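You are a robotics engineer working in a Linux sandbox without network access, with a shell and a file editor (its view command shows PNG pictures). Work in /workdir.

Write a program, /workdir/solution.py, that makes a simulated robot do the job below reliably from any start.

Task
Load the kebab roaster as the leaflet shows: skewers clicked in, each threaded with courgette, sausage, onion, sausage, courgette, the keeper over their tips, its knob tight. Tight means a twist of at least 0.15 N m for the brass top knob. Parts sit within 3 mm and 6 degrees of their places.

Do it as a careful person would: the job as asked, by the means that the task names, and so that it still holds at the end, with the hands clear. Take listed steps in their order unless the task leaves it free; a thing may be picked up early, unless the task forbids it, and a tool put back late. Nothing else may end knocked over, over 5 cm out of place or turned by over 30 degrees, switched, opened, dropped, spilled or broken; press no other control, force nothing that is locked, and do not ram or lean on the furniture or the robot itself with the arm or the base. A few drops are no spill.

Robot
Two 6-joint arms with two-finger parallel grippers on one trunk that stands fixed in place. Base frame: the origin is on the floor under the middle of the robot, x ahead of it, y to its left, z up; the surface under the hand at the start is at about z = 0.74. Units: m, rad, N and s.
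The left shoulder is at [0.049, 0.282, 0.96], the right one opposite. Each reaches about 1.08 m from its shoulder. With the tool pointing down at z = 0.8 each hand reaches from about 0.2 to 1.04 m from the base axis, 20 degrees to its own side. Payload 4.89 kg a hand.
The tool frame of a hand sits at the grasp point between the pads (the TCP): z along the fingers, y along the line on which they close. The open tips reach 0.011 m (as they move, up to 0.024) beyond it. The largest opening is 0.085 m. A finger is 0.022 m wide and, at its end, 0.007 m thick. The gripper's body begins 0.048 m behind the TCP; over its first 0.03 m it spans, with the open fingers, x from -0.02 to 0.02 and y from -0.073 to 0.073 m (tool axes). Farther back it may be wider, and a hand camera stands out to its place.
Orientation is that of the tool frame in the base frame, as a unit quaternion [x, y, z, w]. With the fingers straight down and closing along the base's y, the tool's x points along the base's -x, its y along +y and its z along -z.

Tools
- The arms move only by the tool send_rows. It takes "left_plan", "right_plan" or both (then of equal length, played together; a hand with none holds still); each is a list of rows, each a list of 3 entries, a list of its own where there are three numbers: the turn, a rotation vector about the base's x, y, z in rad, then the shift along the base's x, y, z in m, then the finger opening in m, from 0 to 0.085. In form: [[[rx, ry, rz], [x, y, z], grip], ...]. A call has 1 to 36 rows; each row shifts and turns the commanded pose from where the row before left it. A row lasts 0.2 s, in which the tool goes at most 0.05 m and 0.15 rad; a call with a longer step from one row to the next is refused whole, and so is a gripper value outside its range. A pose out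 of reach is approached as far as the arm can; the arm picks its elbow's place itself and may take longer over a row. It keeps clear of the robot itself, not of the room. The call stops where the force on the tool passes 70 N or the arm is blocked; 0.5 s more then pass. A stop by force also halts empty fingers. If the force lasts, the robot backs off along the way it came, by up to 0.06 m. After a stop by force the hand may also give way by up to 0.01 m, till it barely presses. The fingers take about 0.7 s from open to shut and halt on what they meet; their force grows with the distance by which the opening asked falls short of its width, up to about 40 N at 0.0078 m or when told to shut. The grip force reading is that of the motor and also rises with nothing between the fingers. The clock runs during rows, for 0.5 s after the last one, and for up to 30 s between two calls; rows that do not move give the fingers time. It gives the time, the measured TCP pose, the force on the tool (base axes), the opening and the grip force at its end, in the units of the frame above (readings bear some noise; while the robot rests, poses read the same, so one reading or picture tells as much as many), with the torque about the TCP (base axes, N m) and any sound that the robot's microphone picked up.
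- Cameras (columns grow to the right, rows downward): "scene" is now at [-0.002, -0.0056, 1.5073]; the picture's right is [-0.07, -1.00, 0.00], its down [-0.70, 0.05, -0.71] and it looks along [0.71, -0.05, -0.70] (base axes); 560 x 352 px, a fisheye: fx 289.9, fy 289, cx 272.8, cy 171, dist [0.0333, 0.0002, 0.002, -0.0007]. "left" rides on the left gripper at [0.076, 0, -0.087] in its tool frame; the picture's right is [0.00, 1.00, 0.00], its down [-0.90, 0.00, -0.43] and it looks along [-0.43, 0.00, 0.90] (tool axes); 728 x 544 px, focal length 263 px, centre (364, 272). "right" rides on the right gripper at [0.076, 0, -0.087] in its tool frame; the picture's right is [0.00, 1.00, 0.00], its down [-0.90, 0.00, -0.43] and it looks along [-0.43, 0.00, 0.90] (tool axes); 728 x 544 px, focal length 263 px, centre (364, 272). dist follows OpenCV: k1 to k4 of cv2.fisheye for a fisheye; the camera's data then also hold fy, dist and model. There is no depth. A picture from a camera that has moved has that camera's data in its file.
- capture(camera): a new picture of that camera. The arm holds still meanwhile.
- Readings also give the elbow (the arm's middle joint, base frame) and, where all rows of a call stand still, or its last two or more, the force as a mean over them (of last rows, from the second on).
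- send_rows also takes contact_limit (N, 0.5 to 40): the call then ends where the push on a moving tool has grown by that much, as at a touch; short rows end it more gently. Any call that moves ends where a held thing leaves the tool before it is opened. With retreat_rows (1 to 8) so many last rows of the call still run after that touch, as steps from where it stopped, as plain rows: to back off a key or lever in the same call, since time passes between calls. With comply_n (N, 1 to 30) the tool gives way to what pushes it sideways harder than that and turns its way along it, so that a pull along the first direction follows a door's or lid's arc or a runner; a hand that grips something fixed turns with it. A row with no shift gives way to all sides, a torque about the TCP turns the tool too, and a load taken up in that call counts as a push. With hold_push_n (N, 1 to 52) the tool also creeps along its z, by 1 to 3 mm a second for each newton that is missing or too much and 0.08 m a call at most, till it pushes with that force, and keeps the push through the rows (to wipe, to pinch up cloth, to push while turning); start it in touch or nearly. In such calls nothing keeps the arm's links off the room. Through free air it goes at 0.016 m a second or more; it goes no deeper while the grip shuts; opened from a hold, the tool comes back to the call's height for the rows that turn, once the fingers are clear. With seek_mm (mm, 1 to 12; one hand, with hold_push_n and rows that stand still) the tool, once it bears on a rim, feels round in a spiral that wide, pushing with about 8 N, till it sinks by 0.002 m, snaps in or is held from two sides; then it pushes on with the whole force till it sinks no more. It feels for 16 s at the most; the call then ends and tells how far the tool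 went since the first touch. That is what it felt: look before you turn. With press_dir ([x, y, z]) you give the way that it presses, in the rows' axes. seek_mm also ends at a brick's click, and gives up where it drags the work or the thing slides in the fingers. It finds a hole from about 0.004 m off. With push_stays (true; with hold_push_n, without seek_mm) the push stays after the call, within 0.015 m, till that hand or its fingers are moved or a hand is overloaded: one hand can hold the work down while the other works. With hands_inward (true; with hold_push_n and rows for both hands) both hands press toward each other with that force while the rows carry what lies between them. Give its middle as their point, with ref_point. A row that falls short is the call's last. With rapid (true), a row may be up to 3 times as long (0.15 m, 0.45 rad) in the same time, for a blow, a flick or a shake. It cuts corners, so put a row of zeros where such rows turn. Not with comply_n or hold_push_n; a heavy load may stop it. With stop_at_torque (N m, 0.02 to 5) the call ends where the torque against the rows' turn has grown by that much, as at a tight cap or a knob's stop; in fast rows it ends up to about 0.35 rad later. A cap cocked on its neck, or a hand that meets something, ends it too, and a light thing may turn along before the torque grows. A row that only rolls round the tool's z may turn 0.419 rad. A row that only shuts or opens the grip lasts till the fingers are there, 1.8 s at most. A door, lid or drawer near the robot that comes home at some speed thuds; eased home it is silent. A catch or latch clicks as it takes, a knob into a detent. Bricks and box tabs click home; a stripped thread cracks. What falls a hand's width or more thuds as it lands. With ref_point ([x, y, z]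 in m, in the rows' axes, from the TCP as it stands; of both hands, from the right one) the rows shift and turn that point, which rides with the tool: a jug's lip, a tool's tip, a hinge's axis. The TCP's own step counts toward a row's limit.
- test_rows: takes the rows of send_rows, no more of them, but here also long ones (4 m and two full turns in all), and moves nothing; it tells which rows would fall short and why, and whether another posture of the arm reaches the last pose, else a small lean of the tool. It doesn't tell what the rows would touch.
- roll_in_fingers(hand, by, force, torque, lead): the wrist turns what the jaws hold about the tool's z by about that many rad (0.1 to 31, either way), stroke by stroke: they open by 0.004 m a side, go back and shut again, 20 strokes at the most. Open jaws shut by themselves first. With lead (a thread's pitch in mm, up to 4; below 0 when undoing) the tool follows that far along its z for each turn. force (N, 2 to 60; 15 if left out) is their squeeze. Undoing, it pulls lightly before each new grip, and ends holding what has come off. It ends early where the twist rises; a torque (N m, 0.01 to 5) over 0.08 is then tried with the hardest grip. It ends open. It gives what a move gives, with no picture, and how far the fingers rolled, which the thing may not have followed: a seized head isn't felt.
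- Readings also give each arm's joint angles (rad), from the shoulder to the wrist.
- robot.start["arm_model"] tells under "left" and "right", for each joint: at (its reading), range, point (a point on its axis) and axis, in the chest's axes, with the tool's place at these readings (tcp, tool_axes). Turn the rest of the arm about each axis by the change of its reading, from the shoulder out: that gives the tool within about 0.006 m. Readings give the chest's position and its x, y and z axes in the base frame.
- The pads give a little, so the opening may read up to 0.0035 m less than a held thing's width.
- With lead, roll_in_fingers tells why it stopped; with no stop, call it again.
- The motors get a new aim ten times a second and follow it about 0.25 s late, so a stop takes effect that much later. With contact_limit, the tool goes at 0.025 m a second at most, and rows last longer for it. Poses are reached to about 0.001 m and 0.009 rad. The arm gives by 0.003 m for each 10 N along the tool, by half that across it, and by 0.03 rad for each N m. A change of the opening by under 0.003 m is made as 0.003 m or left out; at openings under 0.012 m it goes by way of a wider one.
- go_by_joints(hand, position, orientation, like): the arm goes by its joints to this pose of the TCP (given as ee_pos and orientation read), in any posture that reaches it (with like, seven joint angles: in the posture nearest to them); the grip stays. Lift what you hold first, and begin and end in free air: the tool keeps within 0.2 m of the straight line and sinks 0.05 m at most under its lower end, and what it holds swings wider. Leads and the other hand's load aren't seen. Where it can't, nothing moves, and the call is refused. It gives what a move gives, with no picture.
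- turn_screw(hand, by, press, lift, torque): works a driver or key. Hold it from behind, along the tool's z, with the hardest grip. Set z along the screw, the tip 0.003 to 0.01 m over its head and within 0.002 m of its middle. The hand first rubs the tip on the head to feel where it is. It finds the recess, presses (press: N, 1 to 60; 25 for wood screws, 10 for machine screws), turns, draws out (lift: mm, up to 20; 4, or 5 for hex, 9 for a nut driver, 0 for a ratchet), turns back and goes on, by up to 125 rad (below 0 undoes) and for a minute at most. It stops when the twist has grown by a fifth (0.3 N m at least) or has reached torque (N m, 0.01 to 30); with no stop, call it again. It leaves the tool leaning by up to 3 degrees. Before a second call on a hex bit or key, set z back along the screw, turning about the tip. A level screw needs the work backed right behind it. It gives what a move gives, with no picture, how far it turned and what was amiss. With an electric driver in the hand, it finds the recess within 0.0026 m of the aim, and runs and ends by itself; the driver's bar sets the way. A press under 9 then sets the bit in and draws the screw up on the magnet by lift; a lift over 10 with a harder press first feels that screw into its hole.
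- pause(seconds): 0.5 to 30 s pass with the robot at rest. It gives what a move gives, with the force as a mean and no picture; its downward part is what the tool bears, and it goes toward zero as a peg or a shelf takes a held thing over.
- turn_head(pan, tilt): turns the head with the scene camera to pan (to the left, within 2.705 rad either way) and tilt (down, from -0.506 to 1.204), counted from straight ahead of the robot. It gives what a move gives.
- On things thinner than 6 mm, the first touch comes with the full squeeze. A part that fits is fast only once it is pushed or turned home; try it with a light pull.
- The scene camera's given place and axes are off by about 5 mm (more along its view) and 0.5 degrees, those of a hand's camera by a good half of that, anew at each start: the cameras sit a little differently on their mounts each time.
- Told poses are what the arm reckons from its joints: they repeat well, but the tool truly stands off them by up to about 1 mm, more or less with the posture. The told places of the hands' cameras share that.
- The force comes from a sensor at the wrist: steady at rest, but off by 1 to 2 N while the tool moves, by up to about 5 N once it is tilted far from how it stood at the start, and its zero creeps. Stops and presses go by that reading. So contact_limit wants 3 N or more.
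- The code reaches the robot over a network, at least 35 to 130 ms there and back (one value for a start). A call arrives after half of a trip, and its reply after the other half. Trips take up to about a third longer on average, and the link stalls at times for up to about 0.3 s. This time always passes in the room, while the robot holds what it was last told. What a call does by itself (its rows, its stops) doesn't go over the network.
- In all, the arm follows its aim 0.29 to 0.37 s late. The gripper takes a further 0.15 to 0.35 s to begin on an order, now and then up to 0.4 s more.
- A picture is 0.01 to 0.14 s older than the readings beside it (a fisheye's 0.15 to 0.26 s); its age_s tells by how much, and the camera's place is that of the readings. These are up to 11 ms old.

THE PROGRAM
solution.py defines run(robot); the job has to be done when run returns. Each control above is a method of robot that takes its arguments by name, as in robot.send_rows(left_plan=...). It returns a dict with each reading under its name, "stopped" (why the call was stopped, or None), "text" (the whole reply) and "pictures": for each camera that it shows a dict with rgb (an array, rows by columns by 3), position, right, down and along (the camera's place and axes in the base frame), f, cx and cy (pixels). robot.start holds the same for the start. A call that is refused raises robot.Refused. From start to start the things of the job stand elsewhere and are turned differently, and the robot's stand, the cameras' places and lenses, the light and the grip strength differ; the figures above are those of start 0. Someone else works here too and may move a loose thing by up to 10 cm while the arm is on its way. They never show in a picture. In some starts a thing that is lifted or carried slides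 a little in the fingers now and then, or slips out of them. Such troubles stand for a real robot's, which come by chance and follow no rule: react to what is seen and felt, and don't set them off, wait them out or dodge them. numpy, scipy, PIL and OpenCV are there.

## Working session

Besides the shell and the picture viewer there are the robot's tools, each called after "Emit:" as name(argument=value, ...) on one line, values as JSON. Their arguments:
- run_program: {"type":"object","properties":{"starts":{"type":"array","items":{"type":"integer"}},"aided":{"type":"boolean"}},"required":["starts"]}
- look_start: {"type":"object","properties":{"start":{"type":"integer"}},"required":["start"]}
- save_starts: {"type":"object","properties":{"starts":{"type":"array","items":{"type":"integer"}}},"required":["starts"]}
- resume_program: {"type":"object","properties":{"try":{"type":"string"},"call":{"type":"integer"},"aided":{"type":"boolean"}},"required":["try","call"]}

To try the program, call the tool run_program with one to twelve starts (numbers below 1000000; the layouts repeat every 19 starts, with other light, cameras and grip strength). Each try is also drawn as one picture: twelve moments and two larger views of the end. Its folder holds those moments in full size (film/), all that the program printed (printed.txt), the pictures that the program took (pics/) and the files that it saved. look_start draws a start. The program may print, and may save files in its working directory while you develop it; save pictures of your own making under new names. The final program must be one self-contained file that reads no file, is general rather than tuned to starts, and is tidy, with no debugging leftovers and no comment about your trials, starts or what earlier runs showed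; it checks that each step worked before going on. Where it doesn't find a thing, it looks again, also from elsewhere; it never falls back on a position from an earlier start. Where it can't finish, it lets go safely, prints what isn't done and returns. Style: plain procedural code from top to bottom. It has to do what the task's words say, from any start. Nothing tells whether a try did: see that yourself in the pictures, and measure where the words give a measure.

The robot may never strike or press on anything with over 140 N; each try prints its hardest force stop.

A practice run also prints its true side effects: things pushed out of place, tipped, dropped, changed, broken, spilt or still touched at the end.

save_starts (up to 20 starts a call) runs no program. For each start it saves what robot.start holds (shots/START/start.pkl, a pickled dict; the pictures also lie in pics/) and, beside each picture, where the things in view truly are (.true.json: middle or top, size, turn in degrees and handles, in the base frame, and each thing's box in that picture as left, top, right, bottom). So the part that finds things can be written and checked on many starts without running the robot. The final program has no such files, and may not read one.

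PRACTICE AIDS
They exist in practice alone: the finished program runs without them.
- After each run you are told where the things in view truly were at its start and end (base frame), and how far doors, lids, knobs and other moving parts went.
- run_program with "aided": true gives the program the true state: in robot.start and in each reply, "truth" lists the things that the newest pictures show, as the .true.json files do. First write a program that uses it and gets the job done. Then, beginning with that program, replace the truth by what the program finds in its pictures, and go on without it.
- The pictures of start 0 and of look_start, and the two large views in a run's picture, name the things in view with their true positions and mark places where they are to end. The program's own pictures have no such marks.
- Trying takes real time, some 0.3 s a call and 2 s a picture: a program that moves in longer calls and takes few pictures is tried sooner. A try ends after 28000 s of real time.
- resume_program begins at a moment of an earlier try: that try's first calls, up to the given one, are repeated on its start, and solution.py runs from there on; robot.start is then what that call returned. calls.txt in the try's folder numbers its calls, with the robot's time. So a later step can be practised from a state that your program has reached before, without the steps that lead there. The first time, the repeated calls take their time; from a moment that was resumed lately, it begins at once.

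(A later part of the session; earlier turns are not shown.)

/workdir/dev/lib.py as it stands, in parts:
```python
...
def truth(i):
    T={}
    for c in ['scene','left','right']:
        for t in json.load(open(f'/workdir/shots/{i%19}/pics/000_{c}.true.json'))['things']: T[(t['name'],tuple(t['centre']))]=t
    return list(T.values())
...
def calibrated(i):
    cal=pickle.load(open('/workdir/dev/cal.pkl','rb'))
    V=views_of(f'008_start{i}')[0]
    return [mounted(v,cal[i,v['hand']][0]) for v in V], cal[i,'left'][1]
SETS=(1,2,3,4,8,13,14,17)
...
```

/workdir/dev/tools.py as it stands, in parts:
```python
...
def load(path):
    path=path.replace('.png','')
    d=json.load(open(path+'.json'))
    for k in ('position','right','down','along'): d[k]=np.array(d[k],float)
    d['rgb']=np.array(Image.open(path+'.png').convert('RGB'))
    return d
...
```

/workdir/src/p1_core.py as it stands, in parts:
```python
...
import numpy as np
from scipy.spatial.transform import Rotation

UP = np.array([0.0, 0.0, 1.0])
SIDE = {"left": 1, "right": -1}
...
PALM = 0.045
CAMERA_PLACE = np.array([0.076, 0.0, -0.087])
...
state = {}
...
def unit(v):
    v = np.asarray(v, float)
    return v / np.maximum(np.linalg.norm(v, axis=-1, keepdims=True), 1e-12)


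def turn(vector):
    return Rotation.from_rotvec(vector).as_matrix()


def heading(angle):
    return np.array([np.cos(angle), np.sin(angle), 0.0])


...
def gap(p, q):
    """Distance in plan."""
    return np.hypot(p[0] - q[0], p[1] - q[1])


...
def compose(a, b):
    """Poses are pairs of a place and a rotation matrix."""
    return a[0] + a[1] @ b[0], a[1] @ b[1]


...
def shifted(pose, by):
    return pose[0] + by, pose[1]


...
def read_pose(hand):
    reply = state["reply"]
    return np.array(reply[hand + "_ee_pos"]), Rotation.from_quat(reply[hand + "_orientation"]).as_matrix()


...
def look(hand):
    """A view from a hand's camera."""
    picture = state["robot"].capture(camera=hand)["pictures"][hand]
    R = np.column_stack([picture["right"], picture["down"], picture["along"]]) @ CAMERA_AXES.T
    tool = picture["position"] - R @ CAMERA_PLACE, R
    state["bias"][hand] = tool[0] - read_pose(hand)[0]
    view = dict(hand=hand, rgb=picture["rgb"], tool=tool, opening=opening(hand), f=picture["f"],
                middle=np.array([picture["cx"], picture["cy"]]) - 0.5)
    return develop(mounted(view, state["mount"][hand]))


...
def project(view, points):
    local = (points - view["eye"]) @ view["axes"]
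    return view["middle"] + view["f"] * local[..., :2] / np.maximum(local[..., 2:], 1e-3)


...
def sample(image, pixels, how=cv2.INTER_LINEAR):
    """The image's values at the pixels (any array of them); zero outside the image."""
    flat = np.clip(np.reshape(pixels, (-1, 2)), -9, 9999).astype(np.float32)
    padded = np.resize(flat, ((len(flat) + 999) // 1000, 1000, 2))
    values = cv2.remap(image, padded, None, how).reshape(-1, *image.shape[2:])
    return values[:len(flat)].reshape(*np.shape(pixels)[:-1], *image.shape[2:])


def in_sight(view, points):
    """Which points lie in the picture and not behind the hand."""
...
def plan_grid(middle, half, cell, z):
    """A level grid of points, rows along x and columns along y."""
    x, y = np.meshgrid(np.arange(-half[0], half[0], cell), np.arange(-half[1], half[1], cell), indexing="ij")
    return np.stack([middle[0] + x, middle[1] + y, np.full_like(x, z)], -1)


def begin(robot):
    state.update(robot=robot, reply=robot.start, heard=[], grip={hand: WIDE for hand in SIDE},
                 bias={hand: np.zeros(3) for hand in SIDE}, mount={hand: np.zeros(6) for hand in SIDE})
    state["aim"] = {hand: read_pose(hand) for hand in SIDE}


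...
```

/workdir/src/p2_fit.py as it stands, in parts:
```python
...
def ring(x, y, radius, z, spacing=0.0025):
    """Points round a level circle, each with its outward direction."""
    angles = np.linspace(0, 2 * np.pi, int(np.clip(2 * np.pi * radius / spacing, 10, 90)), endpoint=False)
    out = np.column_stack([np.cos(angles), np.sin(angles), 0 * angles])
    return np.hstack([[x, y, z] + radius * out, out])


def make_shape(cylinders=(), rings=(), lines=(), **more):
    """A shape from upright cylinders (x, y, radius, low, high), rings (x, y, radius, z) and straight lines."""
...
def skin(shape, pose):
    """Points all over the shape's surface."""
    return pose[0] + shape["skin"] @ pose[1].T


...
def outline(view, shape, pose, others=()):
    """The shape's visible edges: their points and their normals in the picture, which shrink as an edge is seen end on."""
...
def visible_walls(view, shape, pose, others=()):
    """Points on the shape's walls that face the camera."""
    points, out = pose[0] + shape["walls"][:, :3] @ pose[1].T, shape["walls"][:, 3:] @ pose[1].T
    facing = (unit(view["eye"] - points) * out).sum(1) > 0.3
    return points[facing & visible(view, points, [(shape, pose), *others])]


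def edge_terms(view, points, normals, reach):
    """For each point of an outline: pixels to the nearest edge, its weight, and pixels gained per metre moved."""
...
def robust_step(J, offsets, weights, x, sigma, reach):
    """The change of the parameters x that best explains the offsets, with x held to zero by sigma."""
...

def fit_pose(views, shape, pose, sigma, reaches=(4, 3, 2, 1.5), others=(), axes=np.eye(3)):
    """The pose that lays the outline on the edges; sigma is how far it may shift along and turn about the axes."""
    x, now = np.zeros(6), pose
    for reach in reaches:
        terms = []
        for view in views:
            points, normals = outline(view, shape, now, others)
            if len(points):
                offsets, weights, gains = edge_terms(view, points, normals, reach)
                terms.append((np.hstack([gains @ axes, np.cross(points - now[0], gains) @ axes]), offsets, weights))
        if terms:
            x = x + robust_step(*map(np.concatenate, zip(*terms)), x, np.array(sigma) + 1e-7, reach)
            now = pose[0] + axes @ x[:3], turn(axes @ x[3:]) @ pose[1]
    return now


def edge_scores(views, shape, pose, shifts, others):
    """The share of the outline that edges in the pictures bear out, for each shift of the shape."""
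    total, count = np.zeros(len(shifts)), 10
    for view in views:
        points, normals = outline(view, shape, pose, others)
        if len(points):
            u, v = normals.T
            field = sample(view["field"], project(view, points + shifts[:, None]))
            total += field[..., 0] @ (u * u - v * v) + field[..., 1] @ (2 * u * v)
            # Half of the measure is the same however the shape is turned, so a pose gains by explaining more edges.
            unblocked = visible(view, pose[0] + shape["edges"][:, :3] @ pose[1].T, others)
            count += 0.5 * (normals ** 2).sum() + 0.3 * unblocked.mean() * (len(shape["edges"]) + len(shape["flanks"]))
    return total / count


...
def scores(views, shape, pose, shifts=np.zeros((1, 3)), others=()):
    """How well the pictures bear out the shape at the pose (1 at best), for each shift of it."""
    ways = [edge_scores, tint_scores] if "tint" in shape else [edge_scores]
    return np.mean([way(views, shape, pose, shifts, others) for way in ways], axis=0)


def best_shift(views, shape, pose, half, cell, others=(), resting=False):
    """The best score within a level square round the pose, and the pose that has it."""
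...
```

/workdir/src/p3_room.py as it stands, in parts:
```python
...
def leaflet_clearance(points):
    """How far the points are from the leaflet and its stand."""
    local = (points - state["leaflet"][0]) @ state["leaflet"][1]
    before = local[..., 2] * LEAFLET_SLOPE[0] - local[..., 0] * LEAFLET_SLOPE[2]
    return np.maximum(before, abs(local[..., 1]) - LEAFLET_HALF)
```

```bash
cd /workdir; python3 - <<'EOF'
s=open('src/p1_core.py').read()
s=s.replace('from scipy.spatial.transform import Rotation','from scipy.spatial.distance import cdist\nfrom scipy.spatial.transform import Rotation')
s=s.replace('''    tool = picture["position"] - R @ CAMERA_PLACE, R
''','''    tool = picture["position"] - R @ CAMERA_PLACE + state["offset"][hand], R
''')
s=s.replace('''                 bias={hand: np.zeros(3) for hand in SIDE}, mount={hand: np.zeros(6) for hand in SIDE})
    state["aim"] = {hand: read_pose(hand) for hand in SIDE}
''','''                 things=[], load=None, mount={hand: np.zeros(6) for hand in SIDE})
    state["aim"] = {hand: read_pose(hand) for hand in SIDE}
    state["bias"] = {hand: np.zeros(3) for hand in SIDE}
    state["offset"] = {hand: np.zeros(3) for hand in SIDE}
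''')
open('src/p1_core.py','w').write(s)
s=open('src/p2_fit.py').read()
a=s.index('def fit_pose('); b=s.index('def edge_scores')
s=s[:a]+'''def fit_pose(views, shape, pose, sigma, reaches=(4, 3, 2, 1.5), others=(), axes=np.eye(3), pivot=0.0):
    """The pose that lays the outline on the edges.

    sigma tells how far the point at the height pivot may shift along the axes, and the shape turn about them.
    """
    x, now, start = np.zeros(6), pose, pose[0] + pivot * pose[1][:, 2]
    for reach in reaches:
        terms = []
        for view in views:
            points, normals = outline(view, shape, now, others)
            if len(points):
                offsets, weights, gains = edge_terms(view, points, normals, reach)
                levers = points - start - axes @ x[:3]
                terms.append((np.hstack([gains @ axes, np.cross(levers, gains) @ axes]), offsets, weights))
        if terms:
            x = x + robust_step(*map(np.concatenate, zip(*terms)), x, np.array(sigma) + 1e-7, reach)
            R = turn(axes @ x[3:]) @ pose[1]
            now = start + axes @ x[:3] - pivot * R[:, 2], R
    return now


'''+s[b:]
open('src/p2_fit.py','w').write(s)
EOF
cat > src/p4_find.py <<'EOF'


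# ---------------------------------------------------------------- finding the loose things

def food_shape(radius, height, tint, width):
    """A slice with a countersunk hole through it."""
    return make_shape([(0, 0, radius, 0, height)], [(0, 0, 0.0031, 0.0012), (0, 0, 0.0031, height - 0.0012)],
                      sunk=0.0012, tint=unit(tint), middle=height / 2, height=height, width=width)


# A thing's pose is that of its foot. It is gripped at the height "middle", where it is "width" across.
COLLAR_LOW, COLLAR_HIGH, SKEWER_LENGTH, HOLDER_HEIGHT = 0.012, 0.0154, 0.1365, 0.016
KEEPER_ARMS = [[r * unit(eye) + side * unit(np.cross(UP, eye)) + 0.0035 * UP for r in (0.012, 0.038)]
               for eye in SOCKETS for side in (-0.0051, 0.0051)]
SHAPES = dict(
    courgette=food_shape(0.0199, 0.0198, (-0.55, -0.83), 0.041),
    sausage=food_shape(0.0128, 0.024, (0.96, -0.27), 0.0265),
    onion=food_shape(0.0162, 0.0168, (0.75, 0.66), 0.034),
    knob=make_shape([(0, 0, 0.0082, 0, 0.008), (0, 0, 0.0143, 0.0105, 0.0218)], [(0, 0, 0.0032, 0)],
                    tint=unit((0.3, -0.95)), middle=0.016, width=0.029),
    keeper=make_shape([(0, 0, 0.0108, 0, 0.0145), *[(x, y, 0.0098, 0.001, 0.0035) for x, y, _ in SOCKETS]],
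                      [(0, 0, 0.003, 0.0145), *[(x, y, 0.003, 0.0035) for x, y, _ in SOCKETS]], KEEPER_ARMS,
                      middle=0.007, width=0.022),
    skewer=make_shape([(0, 0, 0.0024, 0, SKEWER_LENGTH - 0.0015), (0, 0, 0.0087, COLLAR_LOW, COLLAR_HIGH)],
                      middle=SKEWER_LENGTH - PALM + 0.005, width=0.0048),
    holder=make_shape([(0, 0, 0.0118, 0, HOLDER_HEIGHT - 0.0004)], middle=0.008, width=0.024))
IN_HOLDER = (HOLDER_HEIGHT - COLLAR_LOW) * UP
SHAPES["stand"] = make_shape([*SHAPES["holder"]["solids"], (0, 0, 0.0087, HOLDER_HEIGHT, COLLAR_HIGH + IN_HOLDER[2]),
                              (0, 0, 0.0024, COLLAR_HIGH + IN_HOLDER[2], SKEWER_LENGTH + IN_HOLDER[2] - 0.0015)],
                             middle=0.012, width=0.024)
FOOD = ("courgette", "sausage", "onion")
LAYERS = ("courgette", "sausage", "onion", "sausage", "courgette")
NEEDED = dict(skewer=3, courgette=6, sausage=6, onion=3, keeper=1, knob=1)


def middle_of(kind, pose):
    return pose[0] + SHAPES[kind]["middle"] * pose[1][:, 2]


def place_of(thing):
    return middle_of(thing["kind"], thing["pose"])


def add_thing(kind, pose, fixed=False):
    state["things"].append(dict(kind=kind, pose=pose, fixed=fixed, inspected=False, failures=0))
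    return state["things"][-1]


def forget(thing):
    state["things"] = [other for other in state["things"] if other is not thing]


def missing(kind):
    return NEEDED[kind] - sum(thing["kind"] == kind for thing in state["things"])


def blockers(views, place, but=None):
    """The shapes that may stand between the views and the place."""
    sight = np.vstack([np.linspace(place, view["eye"], 20) for view in views])
    bodies = [(SHAPES[thing["kind"]], thing["pose"]) for thing in state["things"] if thing is not but]
    return [body for body in [(ROASTER, state["roaster"]), *bodies] if cdist(skin(*body)[::5], sight).min() < 0.035]


def beside_board(view, points):
    """The tints that the view shows at the points, less that of the board."""
    if "board_tint" not in view:
        board = plan_grid(state["board"][0], BOARD_HALF - 0.01, 0.01, state["board"][0][2]).reshape(-1, 3)
        board = board[in_sight(view, board) & (np.linalg.norm(board - state["roaster"][0], axis=1) > 0.1)]
        pixels = project(view, np.vstack([board, state["board"][0]]))
        exposed = sample(view["rgb"], pixels).max(1) < 250
        view["board_tint"] = np.median(np.vstack([sample(view["tints"], pixels)[exposed], [0.1, -0.15]]), axis=0)
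    return sample(view["tints"], project(view, points)) - view["board_tint"]


def likeness(kind, tints):
    """How much the tints are those of the kind."""
    along = SHAPES[kind]["tint"]
    return tints @ along - abs(tints @ [along[1], -along[0]])


def has_colour(views, kind, pose, others):
    if "tint" not in SHAPES[kind]:
        return True
    walls = [(view, visible_walls(view, SHAPES[kind], pose, others)) for view in views]
    tints = [beside_board(view, points) for view, points in walls if len(points)]
    return len(tints) > 0 and likeness(kind, np.median(np.vstack(tints), axis=0)) > 0.06


def roundness(view):
    """A map of the picture that is high where edges run in all directions."""
    strength = np.linalg.norm(view["field"], axis=2)
    blurred = cv2.GaussianBlur(np.dstack([view["field"] * strength[..., None], strength ** 2]), (0, 0), 8)
    return blurred[..., 2] - np.linalg.norm(blurred[..., :2], axis=2)


def candidates(views):
    """Places on the table where something may lie, the likeliest first."""
    p, R = state["board"]
    grid = p + plan_grid((0.06, 0), (0.265, 0.58), 0.004, 0.012) @ R.T
    points = grid.reshape(-1, 3)
    total, count = np.zeros(len(points)), np.zeros(len(points))
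    for view in views:
        seen = in_sight(view, points) & (np.linalg.norm(points - view["eye"], axis=1) < 0.45)
        total += seen * np.sqrt(sample(roundness(view), project(view, points)).clip(0))
        count += seen
    likely = ((leaflet_clearance(points - 0.016 * UP) > 0.008) * total / (count + 0.3)).reshape(grid.shape[:2])
    peaks = (likely == cv2.dilate(likely, np.ones((7, 7)))) & (likely > 0.18)
    return grid[peaks][np.argsort(-likely[peaks])]


def nearest_views(views, place, count=4):
    round_it = place + ring(0, 0, 0.015, 0)[:, :3]
    seeing = [view for view in views if in_sight(view, round_it).mean() > 0.85]
    return sorted(seeing, key=lambda view: np.linalg.norm(view["eye"] - place))[:count]


def attitudes(kind, any_way):
    """The ways that a thing of this kind may be turned."""
    if kind == "keeper":
        return [turn(yaw * UP) for yaw in np.radians(range(0, 120, 5))]
    tilts = [(0, 1)]
    if any_way and kind in FOOD:
        tilts += [(26, 8), (55, 12), (90, 16)]
    if any_way and kind == "knob":
        tilts += [(26, 8), (62, 12), (90, 16), (120, 12), (154, 8), (180, 1)]
    return [turn(np.radians(tilt) * heading(2 * np.pi * k / count)) for tilt, count in tilts
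            for k in range(count // 2 if tilt == 90 and kind in FOOD else count)]


def guess(views, kind, place, others, any_way):
    """The best score and pose of a thing of this kind near the place."""
    shape, best = SHAPES[kind], (0, None)
    tries = [best_shift(views, shape, (place - shape["middle"] * R[:, 2], R), 0.018, 0.002, others, resting=True)
             for R in attitudes(kind, any_way)]
    lean = 0.2 if any_way else 0.01
    for score, pose in sorted(tries, key=lambda t: -t[0])[:10 if any_way else 2]:
        if score > 0.2:
            pose = fit_pose(views, shape, pose, [0.004, 0.004, 0.002, lean, lean, 0.2], (4, 3, 2, 2, 1.5), others,
                            pivot=shape["middle"])
            score = scores(views, shape, pose, others=others)[0]
            if score > best[0] and has_colour(views, kind, pose, others):
                best = score, pose
    return best[0], best[1] and right_way_up(kind, best[1])


def right_way_up(kind, pose):
    """A slice is the same at both ends, so its lower end counts as its foot."""
    if kind in FOOD and pose[1][2, 2] < 0:
        return compose(pose, (SHAPES[kind]["height"] * UP, turn([np.pi, 0, 0])))
    return pose


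def overlaps(kind, pose, things):
    """Whether a thing there would be in the way of one of the things."""
    points = skin(SHAPES[kind], pose)[::3]
    centre = points.mean(0) if kind in FOOD else middle_of(kind, pose)
    return any(np.linalg.norm(place_of(thing) - centre) < 0.4 * (SHAPES[kind]["width"] + SHAPES[thing["kind"]]["width"]) * 0.8
               for thing in things)


def find_things(views):
    """Look through the views for the things that are not accounted for."""
    places = candidates(views)
    for kinds, any_way, enough in ((FOOD, False, 0.66), (("stand",), False, 0.4), ((*FOOD, "knob"), True, 0.45),
                                   (("keeper",), False, 0.35)):
        wanted = [kind for kind in kinds if missing("skewer" if kind == "stand" else kind) > 0]
        found = []
        for place in places:
            near = nearest_views(views, place)
            taken = any(np.linalg.norm(place_of(thing) - place) < 0.7 * SHAPES[thing["kind"]]["width"] for thing in state["things"])
            if len(near) < 2 or taken or not wanted:
                continue
            others = blockers(near, place)
            patch = place + plan_grid((0, 0), (0.03, 0.03), 0.002, 0).reshape(-1, 3)
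            tints = np.vstack([beside_board(view, patch) for view in near])
            for kind in wanted:
                if "tint" not in SHAPES[kind] or (likeness(kind, tints) > 0.2).mean() > 0.012:
                    found.append((*guess(near, kind, place, others, any_way), kind))
        for score, pose, kind in sorted(found, key=lambda t: -t[0]):
            if score < enough or overlaps(kind, pose, state["things"]):
                continue
            if kind == "stand" and missing("skewer") > 0:
                add_thing("holder", pose, fixed=True)
                add_thing("skewer", shifted(pose, IN_HOLDER))
            elif kind != "stand" and missing(kind) > 0:
                add_thing(kind, pose)["score"] = score
EOF
cat > dev/t19.py <<'EOF'
exec(open('/workdir/dev/lib.py').read())
room=pickle.load(open('dev/room.pkl','rb'))
for i in SETS:
    V,r=calibrated(i); state.update(room[i]); state['things']=[]; t=time.time(); T=truth(i)
    find_things(V)
    bad=[(th['kind'],place_of(th).round(3),round(th['score'],2)) for th in state['things'] if th['kind'] in FOOD and min(np.linalg.norm(place_of(th)-t['centre']) for t in T if th['kind'][:5] in t['name'])>0.005]
    print(i,'%.1fs'%(time.time()-t),{k:missing(k) for k in NEEDED if missing(k)},'bad',bad,' '.join('%s%.2f'%(th['kind'][:2],th['score']) for th in state['things'] if 'score' in th and th['score']<0.66))
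EOF
python3 dev/t19.py
```

```text
1 26.8s {} bad [] kn0.60
2 39.2s {} bad [] sa0.63 on0.61 sa0.59 ke0.61
3 35.8s {} bad [] sa0.60 ke0.57
4 44.9s {} bad [] 
8 24.2s {} bad [] sa0.65 kn0.63 sa0.63 sa0.54 ke0.64
13 24.7s {'sausage': 1} bad [] co0.62 sa0.61 ke0.63
14 40.2s {} bad [] sa0.66
17 49.2s {} bad [] sa0.66 ke0.56
```

```bash
cd /workdir; python3 - <<'EOF'
s=open('src/p4_find.py').read()
a=s.index('def overlaps(')
s=s[:a]+'''def occupied(place, margin=0.0):
    """Whether a known thing, a socket or the post is at the place."""
    posts = state["roaster"][0] + np.vstack([SOCKETS, np.zeros(3)]) @ state["roaster"][1].T
    return (min(gap(place, post) for post in posts) < 0.01 or
            any(np.linalg.norm(place_of(thing) - place) < 0.6 * SHAPES[thing["kind"]]["width"] + margin for thing in state["things"]))


def accept(kind, pose):
    if occupied(middle_of(kind, pose), 0.005) or missing("skewer" if kind == "stand" else kind) <= 0:
        return
    if kind == "stand":
        add_thing("holder", pose, fixed=True)
        add_thing("skewer", shifted(pose, IN_HOLDER))
    else:
        add_thing(kind, pose)


def find_things(views):
    """Look through the views for the things that are not accounted for, the plain cases first."""
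    places = [(place, nearest_views(views, place)) for place in candidates(views)]
    for kinds, any_way, sure, fair in ((FOOD, False, 0.66, 0.66), (["stand"], False, 0.45, 0.35),
                                       (["keeper"], False, 0.48, 0.35), ([*FOOD, "knob"], True, 0.6, 0.45)):
        doubtful = []
        for place, near in places:
            wanted = [kind for kind in kinds if missing("skewer" if kind == "stand" else kind) > 0]
            if len(near) < 2 or not wanted or occupied(place):
                continue
            patch = place + plan_grid((0, 0), (0.026, 0.026), 0.002, 0).reshape(-1, 3)
            tints = np.vstack([beside_board(view, patch) for view in near])
            wanted = [kind for kind in wanted if "tint" not in SHAPES[kind] or (likeness(kind, tints) > 0.2).mean() > 0.02]
            if wanted:
                others = blockers(near, place)
                score, pose, kind = max([(*guess(near, kind, place, others, any_way), kind) for kind in wanted], key=lambda t: t[0])
                if score > sure:
                    accept(kind, pose)
                elif score > fair:
                    doubtful.append((score, pose, kind))
        for score, pose, kind in sorted(doubtful, key=lambda t: -t[0]):
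            accept(kind, pose)
'''
open('src/p4_find.py','w').write(s)
EOF
cat > dev/t19.py <<'EOF'
exec(open('/workdir/dev/lib.py').read())
room=pickle.load(open('dev/room.pkl','rb'))
import cProfile,pstats
pr=cProfile.Profile()
for i in SETS:
    V,r=calibrated(i); state.update(room[i]); state['things']=[]; t=time.time(); T=truth(i)
    if i==17: pr.enable()
    find_things(V)
    pr.disable()
    bad=[(th['kind'],place_of(th).round(3)) for th in state['things'] if th['kind'] in FOOD and min(np.linalg.norm(place_of(th)-t['centre']) for t in T if th['kind'][:5] in t['name'])>0.005]
    print(i,'%.1fs'%(time.time()-t),{k:missing(k) for k in NEEDED if missing(k)},'bad',bad)
pstats.Stats(pr).sort_stats('tottime').print_stats(8)
EOF
python3 dev/t19.py | cut -c1-150
```

```text
1 6.0s {} bad []
2 16.4s {'onion': 1} bad []
3 9.9s {} bad []
4 6.3s {} bad []
8 10.4s {} bad []
13 10.1s {'courgette': 1, 'sausage': 1} bad []
14 7.8s {} bad []
17 11.6s {} bad []
         1885401 function calls in 11.567 seconds

   Ordered by: internal time
   List reduced from 214 to 8 due to restriction <8>

   ncalls  tottime  percall  cumtime  percall filename:lineno(function)
    11550    4.065    0.000    4.065    0.000 {remap}
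    24913    1.802    0.000    1.802    0.000 /workdir/src/p1_core.py:273(project)
   125090    1.383    0.000    1.383    0.000 {method 'reduce' of 'numpy.ufunc' objects}
      554    0.500    0.001    2.615    0.005 /workdir/src/p2_fit.py:122(edge_scores)
     4236    0.367    0.000    4.267    0.001 /workdir/src/p2_fit.py:144(<genexpr>)
     9453    0.354    0.000    0.557    0.000 /workdir/src/p2_fit.py:34(behind)
     9795    0.314    0.000    0.843    0.000 /workdir/src/p1_core.py:293(in_sight)
```

```bash
cd /workdir; ls src; cat > dev/t20.py <<'EOF'
exec(open('/workdir/dev/lib.py').read())
room=pickle.load(open('dev/room.pkl','rb'))
K={'cou':'courgette','sau':'sausage','red':'onion'}
for i in (2,13):
    V,r=calibrated(i); state.update(room[i]); state['things']=[]; T=truth(i)
    find_things(V); C=candidates(V)
    for t in T:
        if t['name'][:3] in K and min(np.linalg.norm(place_of(th)-t['centre']) for th in state['things'])>0.005:
            kind=K[t['name'][:3]]; c=min(C,key=lambda c:gap(c,t['centre'])); near=nearest_views(V,c)
            patch = c + plan_grid((0, 0), (0.026, 0.026), 0.002, 0).reshape(-1, 3)
            tints = np.vstack([beside_board(view, patch) for view in near])
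            print(i,kind,t['centre'],t['tilt'],'cand',c,len(near),'frac',[(likeness(kind,tints)>x).mean().round(3) for x in (.1,.15,.2)],guess(near,kind,c,blockers(near,c),True)[0], occupied(c))
EOF
python3 dev/t20.py
```

```text
p1_core.py
p2_fit.py
p3_room.py
p4_find.py
2 onion [0.678, -0.06, 0.76] 0 cand [ 0.6809 -0.0564  0.7636] 4 frac [np.float64(0.054), np.float64(0.031), np.float64(0.02)] 0.6120280760794565 False
13 sausage [0.635, -0.565, 0.752] 0 cand [ 0.6347 -0.5652  0.7643] 3 frac [np.float64(0.32), np.float64(0.137), np.float64(0.116)] 0.41696609051468225 False
13 courgette [0.726, 0.014, 0.762] 0 cand [0.7307 0.0148 0.7643] 4 frac [np.float64(0.105), np.float64(0.045), np.float64(0.019)] 0.6238591406312761 False
```

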